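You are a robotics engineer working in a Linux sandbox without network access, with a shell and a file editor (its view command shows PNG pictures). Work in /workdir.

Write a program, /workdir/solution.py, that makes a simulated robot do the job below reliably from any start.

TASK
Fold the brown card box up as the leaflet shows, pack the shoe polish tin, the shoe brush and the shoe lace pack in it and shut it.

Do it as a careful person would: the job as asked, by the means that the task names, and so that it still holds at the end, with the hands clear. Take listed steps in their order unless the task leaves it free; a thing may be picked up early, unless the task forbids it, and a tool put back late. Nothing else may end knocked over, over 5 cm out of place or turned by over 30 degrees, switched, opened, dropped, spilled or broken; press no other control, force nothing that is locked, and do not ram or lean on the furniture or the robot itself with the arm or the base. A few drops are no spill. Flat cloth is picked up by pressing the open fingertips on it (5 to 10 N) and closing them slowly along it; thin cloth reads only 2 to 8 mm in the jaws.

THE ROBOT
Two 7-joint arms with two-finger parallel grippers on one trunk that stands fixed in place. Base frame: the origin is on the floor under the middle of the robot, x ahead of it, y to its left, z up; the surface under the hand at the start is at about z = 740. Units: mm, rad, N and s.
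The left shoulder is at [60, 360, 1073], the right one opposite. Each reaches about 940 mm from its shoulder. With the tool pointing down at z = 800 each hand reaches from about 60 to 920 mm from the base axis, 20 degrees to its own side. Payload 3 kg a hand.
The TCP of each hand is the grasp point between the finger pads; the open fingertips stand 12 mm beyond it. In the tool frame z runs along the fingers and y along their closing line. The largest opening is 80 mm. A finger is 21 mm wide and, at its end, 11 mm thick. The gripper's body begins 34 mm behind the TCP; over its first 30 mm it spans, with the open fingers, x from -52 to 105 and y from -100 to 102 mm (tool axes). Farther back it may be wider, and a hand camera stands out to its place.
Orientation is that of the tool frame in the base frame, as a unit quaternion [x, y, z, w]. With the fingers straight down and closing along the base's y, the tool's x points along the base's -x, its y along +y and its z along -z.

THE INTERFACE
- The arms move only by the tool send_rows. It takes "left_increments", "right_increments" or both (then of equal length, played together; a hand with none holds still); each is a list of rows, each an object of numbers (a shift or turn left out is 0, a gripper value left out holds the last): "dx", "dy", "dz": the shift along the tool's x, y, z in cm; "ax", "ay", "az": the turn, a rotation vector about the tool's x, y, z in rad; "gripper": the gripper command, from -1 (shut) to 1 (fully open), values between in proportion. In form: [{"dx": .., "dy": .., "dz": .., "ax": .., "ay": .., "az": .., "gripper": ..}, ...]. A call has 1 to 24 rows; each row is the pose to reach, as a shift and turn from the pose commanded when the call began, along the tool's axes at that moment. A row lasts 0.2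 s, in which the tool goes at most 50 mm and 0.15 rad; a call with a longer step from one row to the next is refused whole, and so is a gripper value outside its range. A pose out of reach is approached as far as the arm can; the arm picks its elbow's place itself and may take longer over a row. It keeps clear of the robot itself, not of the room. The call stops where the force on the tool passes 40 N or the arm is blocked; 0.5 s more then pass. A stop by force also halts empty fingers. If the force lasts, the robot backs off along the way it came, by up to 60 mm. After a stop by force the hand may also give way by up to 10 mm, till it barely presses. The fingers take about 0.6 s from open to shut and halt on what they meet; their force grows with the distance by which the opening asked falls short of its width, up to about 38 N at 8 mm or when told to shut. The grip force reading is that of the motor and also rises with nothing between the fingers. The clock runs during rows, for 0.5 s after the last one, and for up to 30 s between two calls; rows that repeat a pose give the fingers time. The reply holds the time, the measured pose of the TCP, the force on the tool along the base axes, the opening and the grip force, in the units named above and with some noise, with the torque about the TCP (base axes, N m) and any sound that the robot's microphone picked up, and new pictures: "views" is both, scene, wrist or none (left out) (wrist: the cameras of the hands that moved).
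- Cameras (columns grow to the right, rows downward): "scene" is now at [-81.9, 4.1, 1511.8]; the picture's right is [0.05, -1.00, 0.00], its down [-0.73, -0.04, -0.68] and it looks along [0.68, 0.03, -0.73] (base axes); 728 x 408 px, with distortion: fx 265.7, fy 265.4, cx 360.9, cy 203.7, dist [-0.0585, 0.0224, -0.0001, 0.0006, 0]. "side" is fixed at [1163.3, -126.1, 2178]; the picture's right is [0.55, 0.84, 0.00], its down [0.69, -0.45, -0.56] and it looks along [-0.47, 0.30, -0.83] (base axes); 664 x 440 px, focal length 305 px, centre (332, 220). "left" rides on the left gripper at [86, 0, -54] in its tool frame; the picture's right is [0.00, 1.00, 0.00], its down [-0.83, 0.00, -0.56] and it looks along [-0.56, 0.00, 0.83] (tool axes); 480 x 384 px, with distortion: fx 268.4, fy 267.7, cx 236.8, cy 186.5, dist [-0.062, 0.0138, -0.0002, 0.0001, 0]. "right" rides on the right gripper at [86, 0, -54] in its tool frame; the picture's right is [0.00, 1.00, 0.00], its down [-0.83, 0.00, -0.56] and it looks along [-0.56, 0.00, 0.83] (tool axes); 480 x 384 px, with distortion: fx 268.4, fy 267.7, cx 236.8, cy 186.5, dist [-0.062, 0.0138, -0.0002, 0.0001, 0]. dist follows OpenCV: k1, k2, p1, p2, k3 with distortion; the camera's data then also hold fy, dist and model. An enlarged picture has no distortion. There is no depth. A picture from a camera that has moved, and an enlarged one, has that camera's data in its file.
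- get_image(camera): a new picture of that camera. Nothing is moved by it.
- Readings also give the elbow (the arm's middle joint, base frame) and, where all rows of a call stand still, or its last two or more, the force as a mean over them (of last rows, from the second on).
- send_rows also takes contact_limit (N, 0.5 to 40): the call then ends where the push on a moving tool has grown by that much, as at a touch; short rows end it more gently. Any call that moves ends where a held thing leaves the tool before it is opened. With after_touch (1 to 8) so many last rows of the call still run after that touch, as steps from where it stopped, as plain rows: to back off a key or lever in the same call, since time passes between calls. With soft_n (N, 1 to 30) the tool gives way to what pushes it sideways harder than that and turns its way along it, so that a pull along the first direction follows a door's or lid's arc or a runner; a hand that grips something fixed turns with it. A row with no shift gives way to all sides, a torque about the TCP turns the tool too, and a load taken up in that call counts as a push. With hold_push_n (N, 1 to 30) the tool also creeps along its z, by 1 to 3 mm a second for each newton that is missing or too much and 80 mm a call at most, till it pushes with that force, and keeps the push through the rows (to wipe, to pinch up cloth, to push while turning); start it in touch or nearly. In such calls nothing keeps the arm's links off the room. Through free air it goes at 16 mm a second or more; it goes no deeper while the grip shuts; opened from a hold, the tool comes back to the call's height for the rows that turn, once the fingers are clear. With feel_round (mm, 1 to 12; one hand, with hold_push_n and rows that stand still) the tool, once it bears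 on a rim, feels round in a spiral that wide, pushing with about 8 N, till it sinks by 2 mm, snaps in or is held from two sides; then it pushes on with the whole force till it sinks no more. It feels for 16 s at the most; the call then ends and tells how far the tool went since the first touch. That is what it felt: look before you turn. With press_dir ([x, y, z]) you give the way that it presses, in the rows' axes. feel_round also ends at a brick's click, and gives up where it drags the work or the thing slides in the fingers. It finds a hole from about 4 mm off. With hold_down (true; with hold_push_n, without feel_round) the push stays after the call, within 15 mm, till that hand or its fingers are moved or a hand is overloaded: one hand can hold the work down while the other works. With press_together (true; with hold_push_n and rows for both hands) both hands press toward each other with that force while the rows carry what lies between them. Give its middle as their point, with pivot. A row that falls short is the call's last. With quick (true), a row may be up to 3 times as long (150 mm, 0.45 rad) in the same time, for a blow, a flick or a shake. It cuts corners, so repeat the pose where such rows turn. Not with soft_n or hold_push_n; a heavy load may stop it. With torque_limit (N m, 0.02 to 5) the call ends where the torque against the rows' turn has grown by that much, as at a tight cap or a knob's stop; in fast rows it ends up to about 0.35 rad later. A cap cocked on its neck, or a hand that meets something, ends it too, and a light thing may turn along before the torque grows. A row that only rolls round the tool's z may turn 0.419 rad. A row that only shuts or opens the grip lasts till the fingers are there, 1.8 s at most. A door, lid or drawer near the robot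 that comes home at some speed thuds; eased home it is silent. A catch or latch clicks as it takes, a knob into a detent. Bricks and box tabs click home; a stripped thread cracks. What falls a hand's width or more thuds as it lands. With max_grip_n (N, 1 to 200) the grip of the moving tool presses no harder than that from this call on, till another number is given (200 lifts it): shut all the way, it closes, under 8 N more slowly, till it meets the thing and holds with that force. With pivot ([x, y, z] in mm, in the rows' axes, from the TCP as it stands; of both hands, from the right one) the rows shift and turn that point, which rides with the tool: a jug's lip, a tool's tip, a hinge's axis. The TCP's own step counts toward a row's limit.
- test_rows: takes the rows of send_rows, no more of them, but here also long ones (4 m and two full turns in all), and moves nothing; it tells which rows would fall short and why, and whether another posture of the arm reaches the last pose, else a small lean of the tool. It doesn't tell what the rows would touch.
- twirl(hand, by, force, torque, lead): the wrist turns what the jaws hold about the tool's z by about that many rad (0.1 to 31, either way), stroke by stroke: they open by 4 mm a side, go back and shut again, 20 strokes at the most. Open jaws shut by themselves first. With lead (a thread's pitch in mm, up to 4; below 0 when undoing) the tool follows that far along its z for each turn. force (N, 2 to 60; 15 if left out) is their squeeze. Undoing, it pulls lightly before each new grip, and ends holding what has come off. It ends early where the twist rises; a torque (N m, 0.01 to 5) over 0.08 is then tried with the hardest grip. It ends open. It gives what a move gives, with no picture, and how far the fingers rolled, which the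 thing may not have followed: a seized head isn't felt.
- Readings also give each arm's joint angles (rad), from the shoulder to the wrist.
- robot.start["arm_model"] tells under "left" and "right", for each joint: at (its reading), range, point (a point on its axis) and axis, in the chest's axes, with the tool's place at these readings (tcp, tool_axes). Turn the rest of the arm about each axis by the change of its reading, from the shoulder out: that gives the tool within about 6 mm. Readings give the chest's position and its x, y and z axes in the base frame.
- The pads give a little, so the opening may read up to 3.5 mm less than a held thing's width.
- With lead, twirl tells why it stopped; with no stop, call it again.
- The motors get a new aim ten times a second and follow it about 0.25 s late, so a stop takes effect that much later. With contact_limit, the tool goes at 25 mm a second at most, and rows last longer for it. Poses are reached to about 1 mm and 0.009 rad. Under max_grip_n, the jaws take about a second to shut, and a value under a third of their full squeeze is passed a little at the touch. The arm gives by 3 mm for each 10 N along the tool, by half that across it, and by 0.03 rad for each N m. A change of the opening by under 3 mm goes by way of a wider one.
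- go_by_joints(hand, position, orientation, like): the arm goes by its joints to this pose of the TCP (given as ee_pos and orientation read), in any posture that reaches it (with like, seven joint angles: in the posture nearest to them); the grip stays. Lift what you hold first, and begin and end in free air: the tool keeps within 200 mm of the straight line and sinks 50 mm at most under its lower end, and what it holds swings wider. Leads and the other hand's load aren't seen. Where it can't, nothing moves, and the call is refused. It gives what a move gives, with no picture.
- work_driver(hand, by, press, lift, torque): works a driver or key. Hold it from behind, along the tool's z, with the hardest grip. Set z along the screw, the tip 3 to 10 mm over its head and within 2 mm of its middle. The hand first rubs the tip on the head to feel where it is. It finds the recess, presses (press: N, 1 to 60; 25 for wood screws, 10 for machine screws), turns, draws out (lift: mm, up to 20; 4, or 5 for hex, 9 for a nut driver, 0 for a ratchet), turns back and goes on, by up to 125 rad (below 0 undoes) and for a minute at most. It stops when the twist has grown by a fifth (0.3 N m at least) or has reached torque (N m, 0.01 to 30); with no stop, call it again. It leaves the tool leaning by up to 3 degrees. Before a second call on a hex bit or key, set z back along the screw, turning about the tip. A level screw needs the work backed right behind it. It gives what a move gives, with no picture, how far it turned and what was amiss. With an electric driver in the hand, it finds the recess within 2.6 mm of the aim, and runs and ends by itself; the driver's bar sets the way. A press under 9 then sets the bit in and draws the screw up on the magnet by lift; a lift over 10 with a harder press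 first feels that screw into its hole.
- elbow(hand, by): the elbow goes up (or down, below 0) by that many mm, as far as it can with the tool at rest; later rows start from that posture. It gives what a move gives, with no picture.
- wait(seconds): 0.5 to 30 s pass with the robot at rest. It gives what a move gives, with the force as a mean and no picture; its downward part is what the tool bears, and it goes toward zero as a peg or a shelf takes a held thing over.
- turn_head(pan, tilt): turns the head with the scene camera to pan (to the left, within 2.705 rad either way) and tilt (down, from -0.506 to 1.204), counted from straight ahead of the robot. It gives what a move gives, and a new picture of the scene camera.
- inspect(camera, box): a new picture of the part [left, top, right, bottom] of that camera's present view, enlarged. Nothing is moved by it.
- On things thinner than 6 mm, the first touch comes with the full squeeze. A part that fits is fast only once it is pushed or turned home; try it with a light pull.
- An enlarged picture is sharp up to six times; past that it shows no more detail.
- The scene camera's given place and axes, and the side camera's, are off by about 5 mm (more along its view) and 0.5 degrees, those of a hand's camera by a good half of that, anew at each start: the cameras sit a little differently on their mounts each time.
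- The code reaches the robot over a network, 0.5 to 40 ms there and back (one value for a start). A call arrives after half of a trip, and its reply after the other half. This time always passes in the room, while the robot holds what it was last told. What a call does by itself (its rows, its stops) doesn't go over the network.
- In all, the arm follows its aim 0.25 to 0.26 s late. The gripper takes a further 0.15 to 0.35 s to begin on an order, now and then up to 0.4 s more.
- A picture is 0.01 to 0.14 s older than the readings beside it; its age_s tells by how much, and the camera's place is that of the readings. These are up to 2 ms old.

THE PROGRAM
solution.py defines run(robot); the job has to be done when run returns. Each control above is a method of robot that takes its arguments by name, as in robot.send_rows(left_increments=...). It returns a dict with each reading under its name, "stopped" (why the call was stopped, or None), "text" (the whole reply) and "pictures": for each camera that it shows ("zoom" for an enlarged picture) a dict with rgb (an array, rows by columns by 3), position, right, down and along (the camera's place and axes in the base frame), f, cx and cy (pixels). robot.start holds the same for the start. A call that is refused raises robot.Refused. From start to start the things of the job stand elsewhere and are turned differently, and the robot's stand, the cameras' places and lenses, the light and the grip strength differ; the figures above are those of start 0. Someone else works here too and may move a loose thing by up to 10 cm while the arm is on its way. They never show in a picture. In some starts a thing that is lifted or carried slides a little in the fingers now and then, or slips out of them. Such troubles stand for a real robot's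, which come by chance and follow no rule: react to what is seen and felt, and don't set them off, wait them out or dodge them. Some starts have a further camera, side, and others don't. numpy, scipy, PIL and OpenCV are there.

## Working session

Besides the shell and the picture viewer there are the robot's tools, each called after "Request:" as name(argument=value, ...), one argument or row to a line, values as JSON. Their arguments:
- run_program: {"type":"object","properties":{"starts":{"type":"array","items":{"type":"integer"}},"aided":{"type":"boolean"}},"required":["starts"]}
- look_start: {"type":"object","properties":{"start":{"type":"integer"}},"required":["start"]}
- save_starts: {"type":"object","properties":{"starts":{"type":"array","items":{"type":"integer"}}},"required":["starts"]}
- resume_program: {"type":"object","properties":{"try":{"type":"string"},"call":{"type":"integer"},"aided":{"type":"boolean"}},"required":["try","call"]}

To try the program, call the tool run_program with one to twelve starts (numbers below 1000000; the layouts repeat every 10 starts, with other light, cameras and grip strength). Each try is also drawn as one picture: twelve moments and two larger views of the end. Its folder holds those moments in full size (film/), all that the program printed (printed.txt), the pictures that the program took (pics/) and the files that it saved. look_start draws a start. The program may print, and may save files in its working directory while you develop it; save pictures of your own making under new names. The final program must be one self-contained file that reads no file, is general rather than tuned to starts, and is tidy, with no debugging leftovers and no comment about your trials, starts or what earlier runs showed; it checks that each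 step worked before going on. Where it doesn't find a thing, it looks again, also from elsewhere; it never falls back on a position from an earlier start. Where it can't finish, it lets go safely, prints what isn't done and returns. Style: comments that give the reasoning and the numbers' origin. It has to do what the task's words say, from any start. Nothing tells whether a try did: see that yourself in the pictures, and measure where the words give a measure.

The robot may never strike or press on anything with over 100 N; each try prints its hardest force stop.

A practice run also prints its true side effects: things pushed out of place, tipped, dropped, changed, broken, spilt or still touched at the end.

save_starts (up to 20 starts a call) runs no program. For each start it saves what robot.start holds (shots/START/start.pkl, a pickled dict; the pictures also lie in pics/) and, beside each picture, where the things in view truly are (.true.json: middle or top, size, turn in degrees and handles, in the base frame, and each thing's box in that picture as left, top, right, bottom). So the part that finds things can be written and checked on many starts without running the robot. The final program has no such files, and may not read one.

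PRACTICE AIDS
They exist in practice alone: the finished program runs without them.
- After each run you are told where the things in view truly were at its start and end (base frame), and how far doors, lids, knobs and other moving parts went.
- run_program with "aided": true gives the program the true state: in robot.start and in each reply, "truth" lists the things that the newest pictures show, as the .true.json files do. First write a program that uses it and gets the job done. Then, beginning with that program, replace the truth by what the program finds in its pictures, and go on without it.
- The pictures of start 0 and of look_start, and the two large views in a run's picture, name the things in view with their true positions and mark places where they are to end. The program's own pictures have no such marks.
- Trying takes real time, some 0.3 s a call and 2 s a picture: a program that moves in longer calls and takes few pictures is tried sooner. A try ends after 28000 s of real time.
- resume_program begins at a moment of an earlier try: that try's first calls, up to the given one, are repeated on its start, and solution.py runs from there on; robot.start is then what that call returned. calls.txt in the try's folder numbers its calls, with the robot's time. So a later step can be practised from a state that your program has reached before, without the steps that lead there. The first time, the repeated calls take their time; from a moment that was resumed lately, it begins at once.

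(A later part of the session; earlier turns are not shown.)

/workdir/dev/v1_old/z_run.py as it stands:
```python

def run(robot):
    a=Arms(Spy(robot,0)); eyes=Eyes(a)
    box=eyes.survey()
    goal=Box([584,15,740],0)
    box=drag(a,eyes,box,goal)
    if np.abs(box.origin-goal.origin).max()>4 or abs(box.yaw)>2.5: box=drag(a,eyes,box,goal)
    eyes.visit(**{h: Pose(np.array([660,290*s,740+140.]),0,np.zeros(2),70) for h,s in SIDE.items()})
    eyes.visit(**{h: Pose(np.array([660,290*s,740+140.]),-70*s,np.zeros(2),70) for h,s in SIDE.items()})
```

```bash
cd /workdir; cat dev/v1/b_blank.py dev/v1/c_vision.py dev/v1/k_look.py
```

```text
def mirrored(half):
    return half + [(u, -v) for u, v in reversed(half)]


def strip(u0, u1, v0, v1):
    return [(u0, v0), (u1, v0), (u1, v1), (u0, v1)]


def blank_panels():
    """name: (parent, a point of its crease, the crease's axis, outline), all on the flat blank"""
    panels = {
        'base': (None, None, None, strip(-49, 49, -81, 81)),
        'front': ('base', (-48.5, 0), (0, 1), mirrored([(-48.5, 79), (-100.5, 79), (-100.5, 10.5), (-93, 7.4), (-90, 0.1)])),
        'back': ('base', (48.5, 0), (0, -1), strip(48.5, 101, -79, 79)),
        'lid': ('back', (101, 0), (0, -1), strip(101, 196, -73, 73)),
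        'tuck': ('lid', (196, 0), (0, -1), mirrored([(196, 69), (226, 69), (236, 64), (240, 55)])),
    }
    ear = [(51, 79), (51, 119), (55, 123), (83.5, 123), (98, 98), (99.5, 79)]
    wing = [(103, 73), (107, 86), (117, 98), (129, 108), (144, 117), (176, 117), (191, 73)]
    for side, s in SIDE.items():
        def add(name, parent, v, outline):
            panels[side + ' ' + name] = (parent, (0, v * s), (s, 0), [(a, b * s) for a, b in outline])
        add('front ear', 'front', 79, [(-u, v) for u, v in ear])
        add('back ear', 'back', 79, ear)
        add('outer', 'base', 81, strip(-49.5, 49.5, 81, 133))
        add('top', side + ' outer', 133, strip(-47, 47, 133, 138))
        add('inner', side + ' top', 138, [(-46, 138), (46, 138), (43, 188.5), (8.5, 188.5), (8.5, 190), (-8.5, 190), (-8.5, 188.5), (-43, 188.5)])
        add('wing', 'lid', 73, wing)
    return panels


PANELS = blank_panels()


def folded(angles):
    """name: (turn, shift) that takes each panel's middle plane from the flat blank to its folded place"""
    placed = {'base': (np.eye(3), np.array([0, 0, CARD / 2]))}
    for name, (parent, point, axis, _) in PANELS.items():
        if parent:
            spin, shift = placed[parent]
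            fold = turn(np.radians(angles.get(name, 0.0)) * np.array([*axis, 0.0]))
            point = np.array([*point, 0.0])
            placed[name] = (spin @ fold, shift + spin @ (point - fold @ point))
    return placed


TABLE = 740.0


def blocks(gap):
    """Boxes (low corner, high corner; tool axes, from the fingertips) that enclose a hand."""
    fingers = [((-13, s * gap / 2 - 2 * s, 2), (13, s * (gap / 2 + 14), -24)) for s in (1, -1)]
    roots = [((-13, s * gap / 2 - 2 * s, -20), (13, s * (gap / 2 + 28), -48)) for s in (1, -1)]
    return fingers + roots + [((-33, -106, -42), (33, 106, -115))]


WRIST = [((-55, -20, -52), (108, 20, -100)), ((-55, -70, -110), (55, 95, -330))]


class View:
    """A picture of a hand's camera. mount is that camera's shift and turn from its given place."""

    def __init__(self, picture, hand, mount, poses):
        self.hand, self.mount = hand, mount
        self.given = np.array(picture['position'], float), np.column_stack([picture[k] for k in ('right', 'down', 'along')])
        self.focal = np.array([picture['f'], picture.get('fy', picture['f'])], float)
        self.centre = np.array([picture['cx'], picture['cy']], float)
        self.dist = np.array(picture.get('dist', np.zeros(5)), float)
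        colour = np.log(cv2.GaussianBlur(np.float32(picture['rgb']), (0, 0), 0.7) + 6)
        self.warmth = colour[..., 0] - colour[..., 2]
        self.redness = colour[..., 0] - colour[..., 1]
        self.light = colour.mean(axis=2)
        self.free = np.ones(self.light.shape, np.uint8)
        for name, pose in poses.items():
            for low, high in blocks(pose.gap) + ([] if name == hand else WRIST):
                grid = np.stack(np.meshgrid(*np.linspace(low, high, 7).T), -1).reshape(-1, 3)
                seen = self.local(pose.tip + grid @ axes(pose).T)
                seen = seen[seen[:, 2] > 0.4 * np.linalg.norm(seen, axis=1)]
                if len(seen) > 2:
                    cv2.fillConvexPoly(self.free, cv2.convexHull(np.int32(self.lens(seen))), 0)
        self.free = np.float32(cv2.erode(self.free, np.ones((7, 7), np.uint8), borderValue=0))
        self.warmth -= self.of_table(self.warmth)
        self.redness -= self.of_table(self.redness)
        self.light -= self.of_table(self.light)

    @property
    def position(self):
        return self.given[0] + self.given[1] @ self.mount[:3]

    @property
    def frame(self):
        return self.given[1] @ turn(np.radians(self.mount[3:]))

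    def local(self, points):
        return (points - self.position) @ self.frame

    def lens(self, seen):
        flat = seen[..., :2] / np.maximum(seen[..., 2:], 1e-3)
        x, y = flat[..., 0], flat[..., 1]
        r2 = np.minimum(x * x + y * y, 2.0)
        k1, k2, p1, p2, k3 = self.dist
        skew = np.stack([2 * p1 * x * y + p2 * (r2 + 2 * x * x), p1 * (r2 + 2 * y * y) + 2 * p2 * x * y], -1)
        bent = flat * (1 + r2 * (k1 + r2 * (k2 + r2 * k3)))[..., None] + np.clip(skew, -0.01, 0.01)
        return np.clip(bent * self.focal + self.centre, -5000, 5000)

    def pixels(self, points):
        return self.lens(self.local(points))

    @staticmethod
    def read(image, pixels):
        grid = np.float32(pixels).reshape(-1, pixels.shape[-2], 2)
        return cv2.remap(image, grid, None, cv2.INTER_LINEAR).reshape(pixels.shape[:-1])

    def of_table(self, image):
        """The table's value in one of the images: the table is the bluest thing in view."""
        pixels = self.pixels(ground(520, 880, -450, 450, 12, 0))
        seen = self.read(self.free, pixels) > 0.9
        if seen.sum() < 30:
            return float(np.median(image))
        warmth = self.read(self.warmth, pixels)[seen]
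        return float(np.median(self.read(image, pixels)[seen][warmth < np.percentile(warmth, 8) + 0.12]))


def ground(x0, x1, y0, y1, step, height):
    x, y = np.meshgrid(np.arange(x0, x1, step), np.arange(y0, y1, step), indexing='ij')
    return np.stack([x, y, np.full(x.shape, TABLE + height)], -1)


def blank_samples():
    """The blank as a map of panel numbers (1 mm cells), and points round every panel with their outward normals."""
    cells = np.full((500, 500), -1, np.int16)
    rim = []
    for number, (_, _, _, outline) in enumerate(PANELS.values()):
        outline = np.array(outline, float)
        cv2.fillPoly(cells, [np.int32(np.round((outline[:, ::-1] + 250) * 16))], number, shift=4)
        sense = np.sign(cv2.contourArea(np.float32(outline), oriented=True))
        for a, b in zip(outline, np.roll(outline, -1, axis=0)):
            length = np.linalg.norm(b - a)
            normal = sense * np.array([b[1] - a[1], a[0] - b[0]]) / length
            count = int(length // 4)
            rim += [(number, *(a + (b - a) * (k + 0.5) / count), 0, *normal, 0) for k in range(count if count > 1 else 0)]
    rim = np.array(rim)
    return cells, rim[:, 0].astype(int), rim[:, 1:4], rim[:, 4:]


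CELLS, RIM_PANEL, RIM_POINT, RIM_NORMAL = blank_samples()


def placed(box):
    """Every panel's turn and shift in the base frame."""
    panels = folded(box.angles).values()
    return (np.array([box.frame @ spin for spin, _ in panels]), np.array([box.point(*shift) for _, shift in panels]))


def carried(panels, numbers, points):
    return np.einsum('nij,nj->ni', panels[0][numbers], points) + panels[1][numbers]


def first_hit(panels, eye, points):
    """For the rays from the eye through the points: how far the nearest panel lies, and which it is."""
    rays = points - eye
    rays /= np.linalg.norm(rays, axis=1, keepdims=True)
    nearest, which = np.full(len(rays), np.inf), np.full(len(rays), -1)
    for number, (spin, shift) in enumerate(zip(*panels)):
        start, way = (eye - shift) @ spin, rays @ spin
        far = -start[2] / np.where(np.abs(way[:, 2]) < 1e-6, 1e-6, way[:, 2])
        cell = np.int32(np.clip(start[:2] + far[:, None] * way[:, :2] + 250.5, 0, 499))
        hit = (CELLS[cell[:, 0], cell[:, 1]] == number) & (far > 0) & (far < nearest)
        nearest[hit], which[hit] = far[hit], number
    return nearest, which


Edges = namedtuple('Edges', 'panel point pixel across outline')


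def edges(view, box):
    """The edges of the card that the view should show; outline marks those with no card behind them."""
    panels, eye = placed(box), view.position
    spin = panels[0][RIM_PANEL]
    middle = carried(panels, RIM_PANEL, RIM_POINT)
    sight = middle - eye
    depth = np.linalg.norm(sight, axis=1)
    outward, face = np.einsum('nij,nj->ni', spin, RIM_NORMAL), spin[:, :, 2]
    along = np.cross(face, outward)
    away = np.cross(along, sight)
    away *= (np.sign(np.sum(away * outward, axis=1)) / np.maximum(np.linalg.norm(away, axis=1), 1e-6))[:, None]
    # Of the two faces of the card, the one that sticks out farther in the picture makes the edge.
    point = RIM_POINT + np.outer(np.sign(np.sum(away * face, axis=1)), [0, 0, CARD / 2])
    edge = carried(panels, RIM_PANEL, point)
    pixel = view.pixels(edge)
    tangent, beyond = view.pixels(edge + along) - pixel, view.pixels(edge + away) - pixel
    size = np.linalg.norm(tangent, axis=1)
    across = tangent[:, ::-1] * [1, -1] / np.maximum(size, 1e-6)[:, None]
    across *= np.sign(np.sum(across * beyond, axis=1))[:, None]
    before, _ = first_hit(panels, eye, edge)
    behind, other = first_hit(panels, eye, edge + 3.5 * away)
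    flush = (other >= 0) & (np.abs(behind - depth) < 8) & (np.abs(np.sum(panels[0][other][:, :, 2] * face, axis=1)) > 0.85)
    shown = (before > depth - 4) & (behind > depth - 8) & ~flush & (size * depth > 0.4 * view.focal[0])
    shown &= view.read(view.free, pixel) > 0.9
    return Edges(RIM_PANEL[shown], point[shown], pixel[shown], across[shown], other[shown] < 0)


def contrast(view, found, offsets):
    """How strong an edge the picture has at these offsets (pixels) across each expected edge; 1 is a plain one."""
    def profile(image, shift):
        middle = found.pixel[:, None] + (offsets + shift)[None, :, None] * found.across[:, None]
        side = 1.5 * found.across[:, None, ::-1] * [1, -1]
        return sum(view.read(image, middle + k * side) for k in (-1, 0, 1)) / 3
    warm = (profile(view.warmth, -1) - profile(view.warmth, 1)) / 0.12
    shade = np.abs(profile(view.light, -1) - profile(view.light, 1)) / 0.08
    return np.where(found.outline[:, None], warm, shade) * (profile(view.free, 0) > 0.9)


def matched(view, found, reach):
    """The offset of the best edge near each expected one, and whether there is one."""
    offsets = np.arange(-reach, reach + 0.1, 0.5)
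    strength = contrast(view, found, offsets)
    peak = (strength[:, 1:-1] >= strength[:, :-2]) & (strength[:, 1:-1] > strength[:, 2:])
    best = 1 + np.argmax(peak * np.minimum(strength[:, 1:-1], 3) * np.exp(-(offsets[1:-1] / reach) ** 2), axis=1)
    low, top, high = (strength[np.arange(len(best)), best + k] for k in (-1, 0, 1))
    offset = offsets[best] + 0.25 * np.clip((high - low) / np.maximum(2 * top - low - high, 1e-6), -1, 1)
    return offset, (top > 0.8) & (top >= low) & (top >= high)


def refine(views, box, hinges=(), mounts=(), reaches=(8, 5, 3, 2.5)):
    """Fits the box's place, these hinges' angles and these cameras' mounts to the edges in the views.
    Gives the box and the share of its outline that the pictures confirm."""
    hinges = list(hinges)

    def build(values):
        for k, mount in enumerate(mounts):
            mount[:] = values[3 + len(hinges) + 6 * k:][:6]
        return Box([*values[:2], TABLE], values[2], {**box.angles, **dict(zip(hinges, values[3:]))})

    values = np.r_[box.origin[:2], box.yaw, [box.angles.get(name, 0.0) for name in hinges], np.ravel(mounts)]
    expected = np.r_[values[:3 + len(hinges)], np.zeros(6 * len(mounts))]
    # How far each value may be off: the cameras by 3 mm and 0.3 degrees (the robot's data).
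    spread = np.r_[20, 20, 10, np.full(len(hinges), 4.0), np.tile([3, 3, 3, 0.3, 0.3, 0.3], len(mounts))]
    share = 0.0
    for reach in reaches:
        found = [edges(view, build(values)) for view in views]
        seen = [(view, part) for view, part in zip(views, found) if len(part.panel)]
        if not seen:
            break
        offset, good = map(np.concatenate, zip(*[matched(view, part, reach) for view, part in seen]))
        outline = np.concatenate([part.outline for _, part in seen])

        def moved(trial):
            panels = placed(build(trial))
            return np.concatenate([np.sum((view.pixels(carried(panels, part.panel, part.point)) - part.pixel) * part.across, axis=1)
                                   for view, part in seen])
        slope = np.column_stack([moved(values + 0.05 * unit) / 0.05 for unit in np.eye(len(values))])
        change, miss = np.zeros(len(values)), offset
        for scale in (reach / 2, reach / 3, reach / 4, reach / 5):
            weight = good * np.where(outline, 1.0, 0.25) / (1 + (miss / scale) ** 2)
            change = np.linalg.solve(slope.T @ (weight[:, None] * slope) + np.diag(spread ** -2.0),
                                     slope.T @ (weight * offset) + (expected - values) / spread ** 2)
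            miss = offset - slope @ change
        values = values + change
        share = np.sum(good & outline & (np.abs(miss) < 1.5)) / max(outline.sum(), 60)
    return build(values), share


def search(views, box, shift, swing):
    """The place within shift mm and swing degrees at which the box best covers the card colour in the views."""
    cells = np.argwhere(CELLS[::14, ::14] >= 0) * 14
    points = np.c_[cells - 250, np.zeros(len(cells))]
    points = carried(placed(Box(np.zeros(3), 0, box.angles)), CELLS[cells[:, 0], cells[:, 1]], points)
    # Card counts for a place, table against it, and what is hidden or out of view neither way.
    votes = [cv2.GaussianBlur(view.free * np.clip((view.warmth - 0.32) / 0.1, -1.5, 1), (0, 0), 2) for view in views]
    for step, shift, swing in ((14, shift, swing), (4, 12, 6)):
        moves = np.arange(-(shift // step), shift // step + 1) * step
        moves = np.stack(np.meshgrid(moves, moves, [0]), -1).reshape(-1, 1, 3)
        trials = []
        for yaw in box.yaw + np.arange(-(2 * swing // step), 2 * swing // step + 1) * step / 2:
            cloud = box.origin + moves + points @ turn([0, 0, np.radians(yaw)]).T
            score = sum(view.read(vote, view.pixels(cloud)).mean(axis=1) for view, vote in zip(views, votes))
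            score = score - 2e-4 * np.linalg.norm(moves[:, 0], axis=1)
            trials.append((score.max(), yaw, box.origin + moves[score.argmax(), 0]))
        _, yaw, origin = max(trials, key=lambda trial: trial[0])
        box = Box(origin, yaw, box.angles)
    return box


def panels_under(hinge):
    names = {hinge}
    for name, (parent, _, _, _) in PANELS.items():
        if parent in names:
            names.add(name)
    return [number for number, name in enumerate(PANELS) if name in names]


def swung(views, box, hinge, span):
    """The box with this hinge at the angle, within span degrees, whose edges the views bear out best."""
    moving, middle = panels_under(hinge), box.angles.get(hinge, 0.0)
    trials = []
    for angle in np.arange(max(middle - span, -12), min(middle + span, 172), 3.0):
        trial = box.bent({hinge: angle})
        score = -0.03 * abs(angle - middle)
        for view in views:
            found = edges(view, trial)
            found = Edges(*(part[np.isin(found.panel, moving)] for part in found))
            if len(found.panel):
                score += np.sum(np.minimum(contrast(view, found, np.arange(-1.5, 1.6, 0.5)).max(axis=1), 2) - 1)
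        trials.append((score, trial))
    return max(trials, key=lambda trial: trial[0])[1]


def locate(views, box, hinges=(), span=45):
    best = None
    for start in (lambda: box, lambda: search(views, box, 126, 28)):
        found, _ = refine(views, start(), reaches=(12, 8, 5))
        for hinge in hinges:
            found = swung(views, found, hinge, span)
        found, share = refine(views, found, hinges, reaches=(5, 3, 2.5))
        if best is None or share > best[1]:
            best = found, share
        if share > 0.8:
            break
    return best


def table_edge(views):
    """The table's near edge as (x at y = 0, slope), from views that look down on it from above the table."""
    grid = ground(380, 640, -300, 300, 2, 0)
    points = []
    for view in views:
        pixels = view.pixels(grid)
        warmth = cv2.blur(view.read(view.warmth, pixels), (5, 1))
        plain = (np.abs(warmth) < 0.09) & (view.read(view.free, pixels) > 0.9)
        floor = (warmth > 0.12) & (warmth < 0.5) & (view.read(view.free, pixels) > 0.9)
        rise = (warmth[:-6] - warmth[6:]) * (floor[:-6] & plain[6:])
        steep = (warmth[2:-4] - warmth[4:-2]) * (rise > 0.1)
        points += [grid[row + 3, column, :2] for column, row in enumerate(steep.argmax(axis=0)) if steep[row, column] > 0]
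    if len(points) < 40:
        return None
    x, y = np.array(points).T
    near = np.abs(x - np.median(x)) < 25
    for limit in (8, 4, 3):
        if near.sum() < 30:
            return None
        slope, offset = np.polyfit(y[near], x[near], 1)
        near = np.abs(x - offset - slope * y) < limit
    return offset, slope


Shape = namedtuple('Shape', 'length width corner low high')
# The coloured part of each thing: upright, and lying on its side.
SHAPES = {'lace pack': (Shape(60, 30, 1, 0, 18), Shape(60, 18, 1, 0, 30)),
          'brush': (Shape(80, 26, 8, 13, 21), Shape(80, 11, 3, 2, 24))}
RING, TIN_TOP = 20.5, 19.0


def covered(view, box):
    """The pixels that the card takes up."""
    mask = np.zeros(view.free.shape, np.uint8)
    for (_, _, _, outline), spin, shift in zip(PANELS.values(), *placed(box)):
        cv2.fillPoly(mask, [np.int32(view.pixels(np.c_[outline, np.zeros(len(outline))] @ spin.T + shift))], 1)
    return np.float32(cv2.dilate(mask, np.ones((7, 7), np.uint8)))


def spot_tin(view):
    grid = ground(500, 880, -520, 520, 1, TIN_TOP)
    pixels = view.pixels(grid)
    warmth = view.read(view.warmth, pixels)
    lines = np.minimum(cv2.morphologyEx(warmth, cv2.MORPH_TOPHAT, np.ones((7, 7), np.uint8)) / 0.12, 1)
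    radius = np.hypot(*np.mgrid[-27:28, -27:28])
    ring, beside = np.abs(radius - RING) < 1, np.abs(np.abs(radius - RING) - 4) < 1
    score = cv2.filter2D(lines * view.read(view.free, pixels), -1, ring / ring.sum() - beside / beside.sum())
    return np.r_[grid[np.unravel_index(score.argmax(), score.shape)][:2], 0] if score.max() > 0.4 else None


def spot(view, box, name):
    """Where this thing lies, as (x, y, yaw of its length), or None."""
    if name == 'tin':
        return spot_tin(view)
    on_card = covered(view, box)
    red = cv2.morphologyEx(np.uint8(view.redness > np.where(on_card, 0.55, 0.45)), cv2.MORPH_CLOSE, np.ones((5, 5), np.uint8))
    wood = np.uint8(view.warmth > np.where(on_card, 0.62, 0.4)) & ~cv2.dilate(red, np.ones((7, 7), np.uint8))
    mask = cv2.morphologyEx(red if name == 'lace pack' else wood, cv2.MORPH_OPEN, np.ones((3, 3), np.uint8)) * view.free
    bearings = np.arange(0, 360, 5.0)
    ways = np.c_[cosd(bearings), sind(bearings)]
    turned = bearings - np.arange(0, 180)[:, None]
    best, found = 2.5, None
    for length, width, corner, low, high in SHAPES[name]:
        grid = ground(500, 880, -520, 520, 1, (low + high) / 2)
        plan = (length / 2 - corner) * np.abs(cosd(turned)) + (width / 2 - corner) * np.abs(sind(turned)) + corner
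        for blob in cv2.findContours(np.uint8(view.read(mask, view.pixels(grid)) > 0.5), cv2.RETR_EXTERNAL, cv2.CHAIN_APPROX_SIMPLE)[0]:
            if cv2.contourArea(blob) < max(500, 0.7 * cv2.contourArea(cv2.convexHull(blob))):
                continue
            # How far the blob reaches each way: its odd part is its place, its even part its plan plus its height seen aslant.
            reach = (grid[blob[:, 0, 1], blob[:, 0, 0], :2] @ ways.T).max(axis=0)
            middle = 2 * reach @ ways / len(ways)
            sight = np.r_[middle, grid[0, 0, 2]] - view.position
            miss = reach - ways @ middle - np.abs(ways @ sight[:2]) * (high - low) / 2 / -sight[2] - plan
            error = np.sqrt(miss.var(axis=1) + 0.3 * miss.mean(axis=1) ** 2)
            if error.min() < best:
                best, found = error.min(), np.r_[middle, error.argmin()]
    return found


OVERHANG = 74.0


def station(box, hand, yaw=0, lean=0, gap=0):
    """Beside the box, where the hand can turn without reaching the card."""
    s = SIDE[hand]
    return box.pose(-45, 215 * s, 120, yaw * s, (0, -lean * s), gap)


def lookout(box, hand):
    return box.pose(-45, 125 * SIDE[hand], 170, 0, (0, 0), 0)


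def look(a, box, angles=None, hinges=(), hands=SIDE):
    """Looks at the box, which should have these angles by now, and measures its place and these hinges."""
    box = box.bent(angles or {})
    views = a.visit(**{hand: [station(box, hand), lookout(box, hand)] for hand in hands})
    box, share = locate(views, box, [*(angles or {}), *hinges])
    return box


def survey(a):
    views = a.views()
    box = search(views, Box([640, 0, TABLE], 0), 160, 70)
    box, _ = refine(views, box, reaches=(12, 8, 5))
    stand = Box(box.origin, 0)
    views += a.visit(**{hand: stand.pose(-40, 130 * s, 190, 0, gap=0) for hand, s in SIDE.items()})
    across = a.visit(**{hand: stand.pose(40, 110 * s, 190, -90 * s, gap=0) for hand, s in SIDE.items()})
    box, share = refine(views + across, box, mounts=list(a.mounts.values()), reaches=(12, 8, 5, 3, 2.5))
    edge, slope = table_edge(across)
    sides = [place[1] for view in views[2:] for place in (spot(view, box, name) for name in WIDTH) if place is not None]
    lane = (min([y for y in sides if y > box.origin[1]] + [340]) + max([y for y in sides if y < box.origin[1]] + [-340])) / 2
    lane = np.clip(lane, -30, 30)
    return box, Box([edge + slope * lane + OVERHANG, lane, TABLE], 0)


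def drag(a, box, goal):
    """both hands press on the side flaps and slide the blank"""
    def at(b, hand, h):
        short = goal.origin[0] - OVERHANG + 25 - b.point(0, 150 * SIDE[hand])[0]
        return b.pose(np.clip(short, 0, 32), 150 * SIDE[hand], h, yaw=-b.yaw, gap=0)
    for attempt in range(6):
        views = a.visit(**{hand: at(box, hand, 150) for hand in SIDE})
        box, share = locate(views, box)
        if np.all(np.abs(goal.origin - box.origin) < [5, 10, 1]) and abs(goal.yaw - box.yaw) < 2.5:
            return box
        a.move(**{hand: at(box, hand, 25) for hand in SIDE})
        a.move(step=8, **{hand: at(box, hand, 6) for hand in SIDE})
        a.move(step=3, **{hand: at(box, hand, -1.5) for hand in SIDE})
        shift, swing = (goal.origin - box.origin) * [1.25, 1.1, 0], 1.25 * (goal.yaw - box.yaw)
        way = [Box(box.origin + shift * [t, min(1, 2 * t), 0], box.yaw + swing * t) for t in np.arange(1, 9) / 8]
        a.move(step=5, **{hand: [at(b, hand, -1.5) for b in way] for hand in SIDE})
        a.move(step=15, **{hand: at(way[-1], hand, 30) for hand in SIDE})
        box = goal
    raise Failure('the blank would not slide to the table edge')
```

```bash
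cd /workdir; cat dev/v1/y_dev.py dev/v1/z_run.py dev/lg.py; cat /tmp/c.py | head -40; head -30 dev/chk.py
```

```text
import pickle, time
np.set_printoptions(precision=1, suppress=True, linewidth=200)
SHORT={'left':'L','right':'R','front':'f','back':'b','wall':'W','outer':'o','inner':'i','ear':'E','top':'t','lid':'Lid','wing':'w','tuck':'tuck','flap':''}
def tdict(r):
    return {''.join(SHORT[w] for w in t['name'].split()[3:]):t for t in r.get('truth',[]) if 'now' in t}
def truth(r,only=None):
    out=['%s=%.0f'%(k,t['now']) for k,t in sorted(tdict(r).items()) if (k in only if only else abs(t['now'])>0.5)]
    for t in r.get('truth',[]):
        if t['name']=='brown card box': out.insert(0,'box%s y%.0f t%s'%([int(x) for x in t['centre']],t['yaw']+90,t['tilt']))
    return ' '.join(out)
def proj(c,P):
    d=np.asarray(P,float)-c['position']; z=d@c['along']
    return np.array([c['f']*(d@c['right'])/z+c['cx'],c['f']*(d@c['down'])/z+c['cy']])
import sys, builtins
DEV=open('dev.txt','w',buffering=1) if __name__!='solution' else sys.stdout
def note(*a): builtins.print(*a,file=DEV)
def caller():
    f=sys._getframe(2); out=[]
    while f:
        n=f.f_code.co_name
        if n not in('attempt','move','grip','wait','visit','g','<lambda>','tours','look_','run') and f.f_code.co_filename.endswith('solution.py'): out.append('%s:%d'%(n,f.f_lineno-f.f_code.co_firstlineno))
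        f=f.f_back
    return out
class Spy:
    """wraps the robot: counts calls, logs replies"""
    def __init__(s,r,n0=0): s._r=r; s.start=r.start; s.Refused=r.Refused; s.n=n0; s.cams={}; s.k=0; s.only=None; s.f=open('log.pkl','wb'); s.last={}
    def __getattr__(s,name):
        f=getattr(s._r,name)
        def g(**kw):
            r=f(**kw); s.n+=1; c=caller()
            pickle.dump((s.n,name,c,kw,{k:v for k,v in r.items() if k!='pictures'}),s.f); s.f.flush()
            if any(h in r.get('pictures',{}) for h in SIDE): pickle.dump(r,open('rep_%03d.pkl'%s.n,'wb'))
            if name in('send_rows','wait'):
                notes=[l[:200] for l in r['text'].split('\n') if l.strip() and (l.split(':')[0] not in r or 'heard' in l or 'reach' in l or 'ound' in l) and 'joints allow' not in l and 'icture' not in l]
                if notes or r['stopped']: note('   NOTE',s.n,c[:2],r['stopped'],notes)
            return r
        return g
CAM9={}
def snap(a,tag,P=(595,10,790),cam='scene',w=125):
    s=a.robot
    if cam not in s.cams: s.cams[cam]=(s.start.get('pictures',{}).get(cam) or s.get_image(camera=cam)['pictures'][cam])
    c=s.cams[cam]
    if cam=='side': w=w*0.8
    u=proj(c,P); h=w*c['rgb'].shape[0]/c['rgb'].shape[1]
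    r=s.inspect(camera=cam,box=[int(u[0]-w/2),int(u[1]-h/2),int(u[0]+w/2),int(u[1]+h/2)])
    s.k+=1
    cv2.imwrite('s%02d_%s.png'%(s.k,tag),r['pictures']['zoom']['rgb'][:,:,::-1])
    note('[%d] %s'%(s.n,tag),truth(r,s.only))
    return r
def wsnap(a,tag,hand):
    s=a.robot; r=s.get_image(camera=hand); s.k+=1
    cv2.imwrite('s%02d_%s.png'%(s.k,tag),r['pictures'][hand]['rgb'][:,:,::-1])
    note('[%d] %s'%(s.n,tag),truth(r,s.only))
    return r
def show(a,h,tag='',box=None):
    p=a.measured(h).tip
    if box is not None: p=box.frame.T@(p-box.origin)
    note('[%d] %s'%(a.robot.n,tag),h[0].upper(),p,'F',a.force(h),'gap',a.gap(h))
def true_box(r):
    T=tdict(r); b=[t for t in r['truth'] if t['name']=='brown card box'][0]
    yaw=b['yaw']+90
    if 'LoW' in T and 'RoW' in T:
        d=np.array(T['LoW']['pivot'])-T['RoW']['pivot']; yaw=0.5*yaw+0.5*np.degrees(np.arctan2(-d[0],d[1]))
    return Box([b['centre'][0],b['centre'][1],740.0],yaw,{k:t['now'] for k,t in T.items()})
def tlook(a,tag='look'):
    for cam in ('scene','side'):
        r=snap(a,tag,cam=cam)
        if any(t['name']=='brown card box' for t in r['truth']): return true_box(r)
def expect(*a,**k): pass
def peek(a,box,u,v,h,tag='peek',w=24,cam='scene'):
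    return snap(a,tag,P=box.point(u,v,h),w=w,cam=cam)
def things(a):
    out={}
    for cam in ('scene','side'):
        for t in a.robot.get_image(camera=cam)['truth']:
            if t['name'].startswith('shoe'): out[t['name'].split()[1]]=(t['centre'][:2],t['yaw'])
        if len(out)==3: break
    return out
def where(a,box):
    r=snap(a,'where')
    b=[t for t in r['truth'] if t['name']=='brown card box']
    if b: box=true_box(r)
    note('   ',' '.join('%s %s y%.0f'%(t['name'].split()[1],box.frame.T@(np.array(t['centre'])-box.origin),t['yaw']-box.yaw) for t in r['truth'] if t['name'].startswith('shoe')))

def versus(a,box,tag='',share=0):
    """prints the vision result beside the truth"""
    r=a.reply; name=lambda k:''.join(SHORT[w] for w in k.split())+('W' if k in('front','back') or k.endswith(('outer','inner')) else '')
    T=tdict(r); out='[%d] t%.0f %s box %s y%.1f q%.2f'%(a.robot.n,r['time_s'],tag,box.origin[:2],box.yaw,share)
    if any(t['name']=='brown card box' for t in r.get('truth',[])):
        b=true_box(r); out+=' err %s %.1f'%(box.origin[:2]-b.origin[:2],box.yaw-b.yaw)
    alias={'Ltop':'LWt','Lt':'LWt','Rt':'RWt','Lw':'LLidw','Rw':'RLidw'}
    for k in list(PANELS)[1:]:
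        n=alias.get(name(k),name(k)); t=T.get(n,{}).get('now'); e=box.angles.get(k,0)
        if k!='base' and (abs(e)>3 or abs(t or 0)>3): out+=' %s=%.0f(%s)'%(n,e,'?' if t is None else '%.0f'%t)
    note(out)

def watch(a):
    """wraps the vision calls so that they are logged beside the truth"""
    G=globals(); locate0,spot0=locate,spot
    def locate_(views,box,*k,**kw):
        t=time.process_time(); out=locate0(views,box,*k,**kw); versus(a,out[0],'%s %.1fs'%(caller()[:2],time.process_time()-t),out[1])
        pickle.dump(dict(mounts=a.mounts,box=(box.origin,box.yaw,box.angles),args=k),open('loc_%03d.pkl'%a.robot.n,'wb')); return out
    def spot_(view,box,name):
        p=spot0(view,box,name); T=[t for t in a.reply.get('truth',[]) if t['name'].startswith('shoe') and t['name'].endswith(name)]
        if 'survey' not in str(caller()): note('[%d] spot'%a.robot.n,name,view.hand[0],p,None if p is None else box.local(*p[:2]),'true',T and (T[0]['centre'],T[0]['yaw']))
        return p
    G.update(locate=locate_,spot=spot_)

def run(robot):
    a=Arms(Spy(robot,0)); watch(a)
    try:
        fold_and_pack(a)
    except Failure as e:
        print('FAIL',a.robot.n,e)
        import traceback; traceback.print_exc(file=DEV)
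"""usage: lg.py RUN FROM TO [keys,...] : one line per call"""
import pickle,sys,glob,numpy as np
from scipy.spatial.transform import Rotation as Rot
np.set_printoptions(precision=0,suppress=True,linewidth=200)
SHORT={'left':'L','right':'R','front':'f','back':'b','wall':'W','outer':'o','inner':'i','ear':'E','top':'t','lid':'Lid','wing':'w','tuck':'tuck','flap':''}
def load(run):
    f=open(glob.glob('/workdir/runs/%s*/log.pkl'%run)[0],'rb'); L=[]
    while 1:
        try: L.append(pickle.load(f))
        except EOFError: return L
def angles(r): return {''.join(SHORT[w] for w in t['name'].split()[3:]):t['now'] for t in r.get('truth',[]) if 'now' in t}
def boxof(r):
    for t in r.get('truth',[]):
        if t['name']=='brown card box': return np.array([*t['centre'][:2],740]),t['yaw']+90,t['tilt']
if __name__=='__main__':
    L=load(sys.argv[1]); lo,hi=int(sys.argv[2]),int(sys.argv[3]); keys=sys.argv[4].split(',') if len(sys.argv)>4 else []
    b=(np.array([584,0,740]),0,0)
    for n,name,c,kw,r in L:
        nb=boxof(r); b=nb or b
        if not lo<=n<=hi: continue
        R=Rot.from_euler('z',b[1],degrees=True); s='%d %s'%(n,c[0])
        for h in('left','right'):
            if h+'_increments' in kw or 'both' in keys:
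                tip=np.array(r[h+'_ee_pos'])+12*Rot.from_quat(r[h+'_orientation']).as_matrix()[:,2]; F=np.array(r[h+'_contact_force'])
                s+=' %s%s'%(h[0].upper(),','.join('%.0f'%x for x in R.inv().apply(tip-b[0])))+(' F'+','.join('%.0f'%x for x in F) if np.abs(F).max()>1.5 else '')+' g%.0f'%r[h+'_finger_gap']
        A=angles(r); s+=' |'+(' box%.0f,%.0f y%.0f%s'%(*b[0][:2],b[1],' t%.0f'%b[2] if b[2]>1 else '') if nb else '')+''.join(' %s=%.0f'%(k,A[k]) for k in keys if k in A)
        if 'things' in keys: s+=''.join(' %s%s/%.0f'%(t['name'][5:8],R.inv().apply(np.array(t['centre'])-b[0]),t['yaw']-b[1]) for t in r.get('truth',[]) if t['name'].startswith('shoe'))
        print(s+(' STOP' if r['stopped'] else '')+(' '+str(r['heard']) if r.get('heard') else ''))
import sys; sys.path.insert(0,'/workdir/dev')
from chk import *
box=Box([584,15,740],0)
FING[0]=-2
def T(t): print('==',t)
a=env(box,fW=81,bW=81)
a.aim['left']=G['flap_hold'](box,'left',45); a.aim['right']=G['aside'](box,G['lead_back'](box,75),-70)
T('look1'); G['look'](a,box)
T('ears'); G['fold_ears'](a,box,'right'); T('look'); G['look'](a,box)
expect(LfE=84,LbE=84)
T('side'); G['raise_side'](a,box,'right',True); G['roll_in'](a,box,'right'); T('look'); G['look'](a,box,hands=['right'])
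T('side2'); G['raise_side'](a,box,'left',False); G['roll_in'](a,box,'left'); G['leave_front'](a,box,'right'); T('look'); G['look'](a,box)
expect(fW=86,bW=84)
for name,p,hand in (('lace pack',(736,-251,88),'right'),('brush',(641,-268,126),'right'),('tin',(605,277,0),'left')):
    T(name); G['spot']=lambda *k:np.array(p,float)
    if name=='tin': G['make_room'](a,box,'right')
    a.move(**{OTHER[hand]: [G['station'](box, OTHER[hand]), G['aside'](box, G['station'](box, OTHER[hand]), -45 * SIDE[hand])]})
    G['pick'](a,box,hand,name,np.array(p,float)); a.aim[hand]=a.aim[hand]._replace(gap=0); G['put_in'](a,box,hand,name)
T('look'); G['look'](a,box); T('shut'); G['shut'](a,box)
"""offline clearance checker: exec step code with a fake robot; expect(...) gives hinge angles (lists = per leg of next move)"""
import glob,numpy as np,cv2,sys
src=''.join(open(f).read() for f in sorted(glob.glob('/workdir/dev/v1/[a-x]_*.py')))
G={}; exec(src,G)
globals().update({k:v for k,v in G.items() if not k.startswith('__')})
AB={'fW':'front','bW':'back','Lid':'lid','tuck':'tuck'}
for S,n in(('L','left'),('R','right')):
    AB.update({S+'fE':n+' front ear',S+'bE':n+' back ear',S+'oW':n+' outer',S+'Wt':n+' top',S+'iW':n+' inner',S+'w':n+' wing'})
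BA={v:k for k,v in AB.items()}; BA['base']='base'
PTS={}
for n,(p,_,_,o) in PANELS.items():
    o=np.array(o,float); g=np.mgrid[o[:,0].min():o[:,0].max():4,o[:,1].min():o[:,1].max():4].reshape(2,-1).T
    g=[q for q in g if cv2.pointPolygonTest(o.astype(np.float32),tuple(map(float,q)),False)>0]
    for a,b in zip(o,np.roll(o,-1,0)): g+=list(np.linspace(a,b,int(np.linalg.norm(b-a)/1.5)+2))
    PTS[n]=np.c_[np.array(g),np.zeros(len(g))]
def boxes(g):
    B={'body':((-33,-104,-110),(33,104,-45)),'block':((-52,-17,-95),(-27,17,-56)),'cam':((72,-15,-88),(105,15,-56)),'arm':((31,-10,-90),(105,10,-70)),'link7':((-48,-48,-230),(48,90,-110))}
    for s,nm in((1,'+'),(-1,'-')):
        for k,(t,z0,z1) in enumerate([(10.2,-18,0),(14,-23,-20),(19,-29,-26),(25,-46,-34)]):
            y=sorted([s*g/2,s*(g/2+t)]); B[('tip' if k==0 else 'root%d'%k)+nm]=((-10.5,y[0],z0),(10.5,y[1],z1))
    return B
LAST=[0]; STATE={}; NEXT={}; TAG=['']; BOX=[None]; LIM=[4]; FING=[1.5]
def expect(hand=None,**kw):
    for k,v in kw.items():
        if k[0] in 'so' and hand: k={'left':'L','right':'R'}[hand if k[0]=='s' else OTHER[hand]]+k[1:]
        if isinstance(v,(list,tuple)): NEXT[AB[k]]=list(v)
        else: STATE[AB[k]]=v
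def clear(pose,state,out,hand,where):
    box=BOX[0]; R=box.frame.T@axes(pose); t=box.frame.T@(pose.tip-box.origin); F=folded(state); B=boxes(pose.gap or 0)
    for bn,(lo,hi) in B.items():
```

```bash
cd /workdir; ls runs | tail -8; sed -n 30,80p dev/chk.py
```

```text
045_start0
045_start2
045_start5
046_start0
046_start1
046_start2
046_start3
046_start4
    for bn,(lo,hi) in B.items():
        c=np.array([[x,y,z] for x in(lo[0],hi[0]) for y in(lo[1],hi[1]) for z in(lo[2],hi[2])])@R.T+t
        k=(hand,bn.rstrip('123+-') if 'root' in bn else bn,'table'); d=c[:,2].min()
        if d<out.get(k,(99,))[0]: out[k]=(d,where)
    for n,P in PTS.items():
        Q=(P@F[n][0].T+F[n][1]-t)@R
        if np.abs(Q-[0,0,-100]).max(1).min()>140: continue
        for bn,(lo,hi) in B.items():
            q=np.maximum(np.array(lo)-Q,Q-np.array(hi)); d=(np.linalg.norm(np.maximum(q,0),axis=1)+np.minimum(q.max(1),0)).min()-1
            k=(hand,bn.rstrip('123+-') if 'root' in bn else bn,BA[n])
            if d<out.get(k,(99,))[0]: out[k]=(d,where)
def hands(p,q,out,where):
    if np.linalg.norm(p.tip-q.tip)>330: return
    for an,(lo,hi) in boxes(p.gap or 0).items():
        if an[:3] in('tip','roo'): continue
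        P=np.stack(np.meshgrid(*[np.linspace(l,h,max(2,int((h-l)/12))) for l,h in zip(lo,hi)]),-1).reshape(-1,3)
        Q=(P@axes(p).T+p.tip-q.tip)@axes(q)
        for bn,(l2,h2) in boxes(q.gap or 0).items():
            e=np.maximum(np.array(l2)-Q,Q-np.array(h2)); d=(np.linalg.norm(np.maximum(e,0),axis=1)+np.minimum(e.max(1),0)).min()-10
            k=('H','hand','hand-10')
            if d<out.get(k,(99,))[0]: out[k]=(d,where+an+'/'+bn)
class Fake(Arms):
    def __init__(s,aim): s.aim=aim; s.robot=s; s.n=0; s.reply={'stopped':None,'text':''}
    def wait(s,*a,**k): return s.reply
    def views(s): return [None]
    def force(s,h): return np.array([0,0,30.])
    def gap(s,h): return s.aim[h].gap
    def measured(s,h,gap=None): return s.aim[h]
    def grip(s,h,gap,**k): s.move(**{h:s.aim[h]._replace(gap=gap)}); return gap
    def attempt(s,step=40,**given):
        import inspect
        fr=[f for f in inspect.stack()[1:] if f.function not in('grip','press','move','visit')][0]
        ways={h:([w] if isinstance(w,Pose) else list(w)) for h,w in given.items() if h in SIDE}; out={}
        legs=max(map(len,ways.values()))
        for leg in range(legs):
            new={**STATE,**{k:v[min(leg,len(v)-1)] for k,v in NEXT.items()}}
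            old=dict(s.aim)
            for h,w in ways.items():
                goal=w[min(leg,len(w)-1)]; n=min(8,s.steps(s.aim[h],goal,6))
                for k in range(1,n+1):
                    st={q:STATE.get(q,0)+(new[q]-STATE.get(q,0))*k/n for q in new}
                    clear(blend(s.aim[h],goal,k/n),st,out,h[0].upper(),'%.1f'%(leg+k/n))
                    o=OTHER[h]; og=ways[o][min(leg,len(ways[o])-1)] if o in ways else old[o]
                    hands(blend(old[h],goal,k/n),blend(old[o],og,k/n),out,'%.1f'%(leg+k/n))
                s.aim[h]=goal._replace(gap=s.aim[h].gap if goal.gap is None else goal.gap)
            STATE.update(new)
        NEXT.clear(); s.n+=1
        bad=['%s.%s/%s %.0f@%s'%(*k,d,w) for k,(d,w) in sorted(out.items()) if d<(FING[0] if k[1][:3] in('tip','roo') else LIM[0])]
        if bad and bad!=LAST[0]: print(('%s:%d '%(fr.function,s.n)+'; '.join(bad))[:230])
        LAST[0]=bad
        return True
```

```bash
cd /workdir; python3 dev/lg.py 046_start0 57 76 RbE,RfE,bW,fW,Lid; echo; python3 dev/lg.py 046_start3 51 70 RbE,RfE,bW,fW,Lid; echo;  python3 dev/lg.py 046_start4 51 70 RbE,RfE,bW,fW,Lid
```

```text
57 look:3 L-47,129,170 g0 R-52,-118,171 g0 | box591,17 y1 RfE=-1 Lid=1
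58 fold_ears:6 L1,171,60 g64 R26,-171,71 g80 | box591,17 y1 RbE=-1
59 fold_ears:8 L2,171,21 g64 R28,-145,32 g80 | box591,17 y1 RbE=-1 RfE=-1
60 press:3 L2,171,8 g64 | box591,17 y1 RbE=-1 RfE=-1
61 press:5 L2,172,3 F-6,-1,15 g64 | box592,17 y1 RbE=-1 RfE=-1
62 fold_ears:10 R27,-120,11 g80 | box592,17 y1 RbE=-1 RfE=-1
63 fold_ears:12 R27,-119,11 g30 | box592,17 y1 RbE=14 RfE=-1
64 fold_ears:14 R5,-86,23 g30 | box591,17 y0 t2 RbE=85 RfE=-1
65 fold_ears:16 R-76,-150,29 g0 | box592,17 y0 RbE=43 RfE=-1
66 fold_ears:18 R-27,-96,14 g0 | box593,18 y1 RbE=43 RfE=74 fW=84
67 fold_ears:20 R17,-154,45 g0 | box593,18 y1 RbE=43 RfE=36
68 fold_ears:21 R17,-132,16 g0 | box593,18 y1 RbE=43 RfE=36
69 fold_ears:23 R17,-56,15 g0 | box596,18 y2 RbE=43 RfE=36 bW=76 fW=80
70 fold_ears:24 | box596,18 y1 RbE=43 RfE=36 bW=76 fW=80
71 fold_ears:26 R1,-111,18 g0 | box596,18 y1 RbE=43 RfE=36
72 fold_ears:27 R-38,-148,16 g0 | box596,18 y1 RbE=43 RfE=36
73 fold_ears:29 R-29,-56,15 g0 | box596,18 y1 RbE=43 RfE=159 bW=76 fW=72
74 fold_ears:30 | box596,18 y1 RbE=43 RfE=159 bW=76 fW=72
75 fold_ears:32 R-15,-112,15 g0 | box596,18 y1 RbE=43 RfE=90
76 fold_ears:33 L-3,171,60 g64 R-15,-169,69 g0 | box596,18 y1 RbE=43 RfE=90

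51 look:3 L-45,128,170 g0 R-49,-122,170 g0 | box583,-4 y1 RfE=-1 Lid=1
52 fold_ears:6 L1,171,60 g65 R28,-171,70 g80 | box583,-4 y1 RbE=-1
53 fold_ears:8 L1,172,19 g65 R28,-145,32 g80 | box583,-4 y1 RbE=-1 RfE=-1
54 press:3 L1,172,7 g65 | box583,-4 y1 RbE=-1 RfE=-1
55 press:5 L0,172,3 F-4,2,18 g65 | box584,-4 y1 RbE=-1 RfE=-1
56 fold_ears:10 R27,-121,13 g80 | box584,-4 y1 RbE=-1 RfE=-1
57 fold_ears:12 R27,-121,11 g30 | box584,-4 y1 RbE=14 RfE=-1
58 fold_ears:14 R4,-86,23 g30 | box583,-4 y1 t2 RbE=86 RfE=-1
59 fold_ears:16 R-77,-149,31 g0 | box584,-5 y1 RbE=43 RfE=-1
60 fold_ears:18 R-26,-95,15 g0 | box584,-5 y1 RbE=43 RfE=74 fW=83
61 fold_ears:20 R19,-154,44 g0 | box584,-5 y1 RbE=43 RfE=36
62 fold_ears:21 R18,-132,15 g0 | box585,-4 y1 RbE=44 RfE=36
63 fold_ears:23 R13,-56,15 F-2,1,2 g0 | box591,-4 y3 RbE=138 RfE=36 bW=71 fW=81
64 fold_ears:24 | box591,-4 y3 RbE=138 RfE=36 bW=71 fW=81
65 fold_ears:26 R-5,-112,18 g0 | box590,-4 y3 RbE=77 RfE=36
66 fold_ears:27 R-44,-147,16 g0 | box590,-4 y3 RbE=77 RfE=36
67 fold_ears:29 R-33,-55,15 g0 | box590,-4 y3 RbE=77 RfE=164 bW=76 fW=72
68 fold_ears:30 | box590,-4 y3 RbE=77 RfE=164 bW=76 fW=72
69 fold_ears:32 R-21,-111,15 g0 | box590,-4 y3 RbE=77 RfE=93 fW=72
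70 fold_ears:33 L1,173,59 g64 R-23,-169,69 g0 | box589,-4 y3 RbE=77 RfE=92

51 look:3 L-46,128,170 g0 R-52,-123,170 g0 | box589,0 y1 RfE=-1 Lid=1
52 fold_ears:6 L2,172,60 g64 R27,-170,70 g80 | box589,0 y1 RbE=-1
53 fold_ears:8 L2,172,20 g64 R26,-145,33 g80 | box589,0 y1 RbE=-1 RfE=-1
54 press:3 L2,171,8 g64 | box589,0 y1 RbE=-1 RfE=-1
55 press:5 L2,171,3 F-6,2,16 g64 | box589,0 y1 RbE=-1 RfE=-1
56 fold_ears:10 R27,-120,12 g80 | box589,0 y1 RbE=-1 RfE=-1
57 fold_ears:12 R27,-120,12 g31 | box589,0 y1 RbE=14 RfE=-1
58 fold_ears:14 R4,-86,23 g30 | box589,0 y0 t2 RbE=86 RfE=-1
59 fold_ears:16 R-78,-149,31 g0 | box589,0 y1 RbE=43 RfE=-1
60 fold_ears:18 R-27,-95,14 g0 | box590,0 y1 RbE=43 RfE=74 fW=83
61 fold_ears:20 R18,-155,46 g0 | box590,0 y1 RbE=43 RfE=36
62 fold_ears:21 R18,-133,16 g0 | box590,0 y1 RbE=43 RfE=36
63 fold_ears:23 R21,-56,15 g0 | box590,0 y1 RbE=148 RfE=36 bW=72 fW=81
64 fold_ears:24 | box590,0 y1 RbE=148 RfE=36 bW=72 fW=81
65 fold_ears:26 R4,-112,18 g0 | box590,0 y1 RbE=83 RfE=36
66 fold_ears:27 R-34,-148,15 g0 | box590,0 y1 RbE=83 RfE=36
67 fold_ears:29 R-26,-56,15 g0 | box590,0 y1 RbE=83 RfE=154 bW=71 fW=72
68 fold_ears:30 | box590,0 y1 RbE=83 RfE=154 bW=71 fW=72
69 fold_ears:32 R-12,-112,15 g0 | box590,0 y1 RbE=83 RfE=87
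70 fold_ears:33 L1,172,60 g64 R-12,-170,70 g0 | box590,0 y1 RbE=83 RfE=87
```

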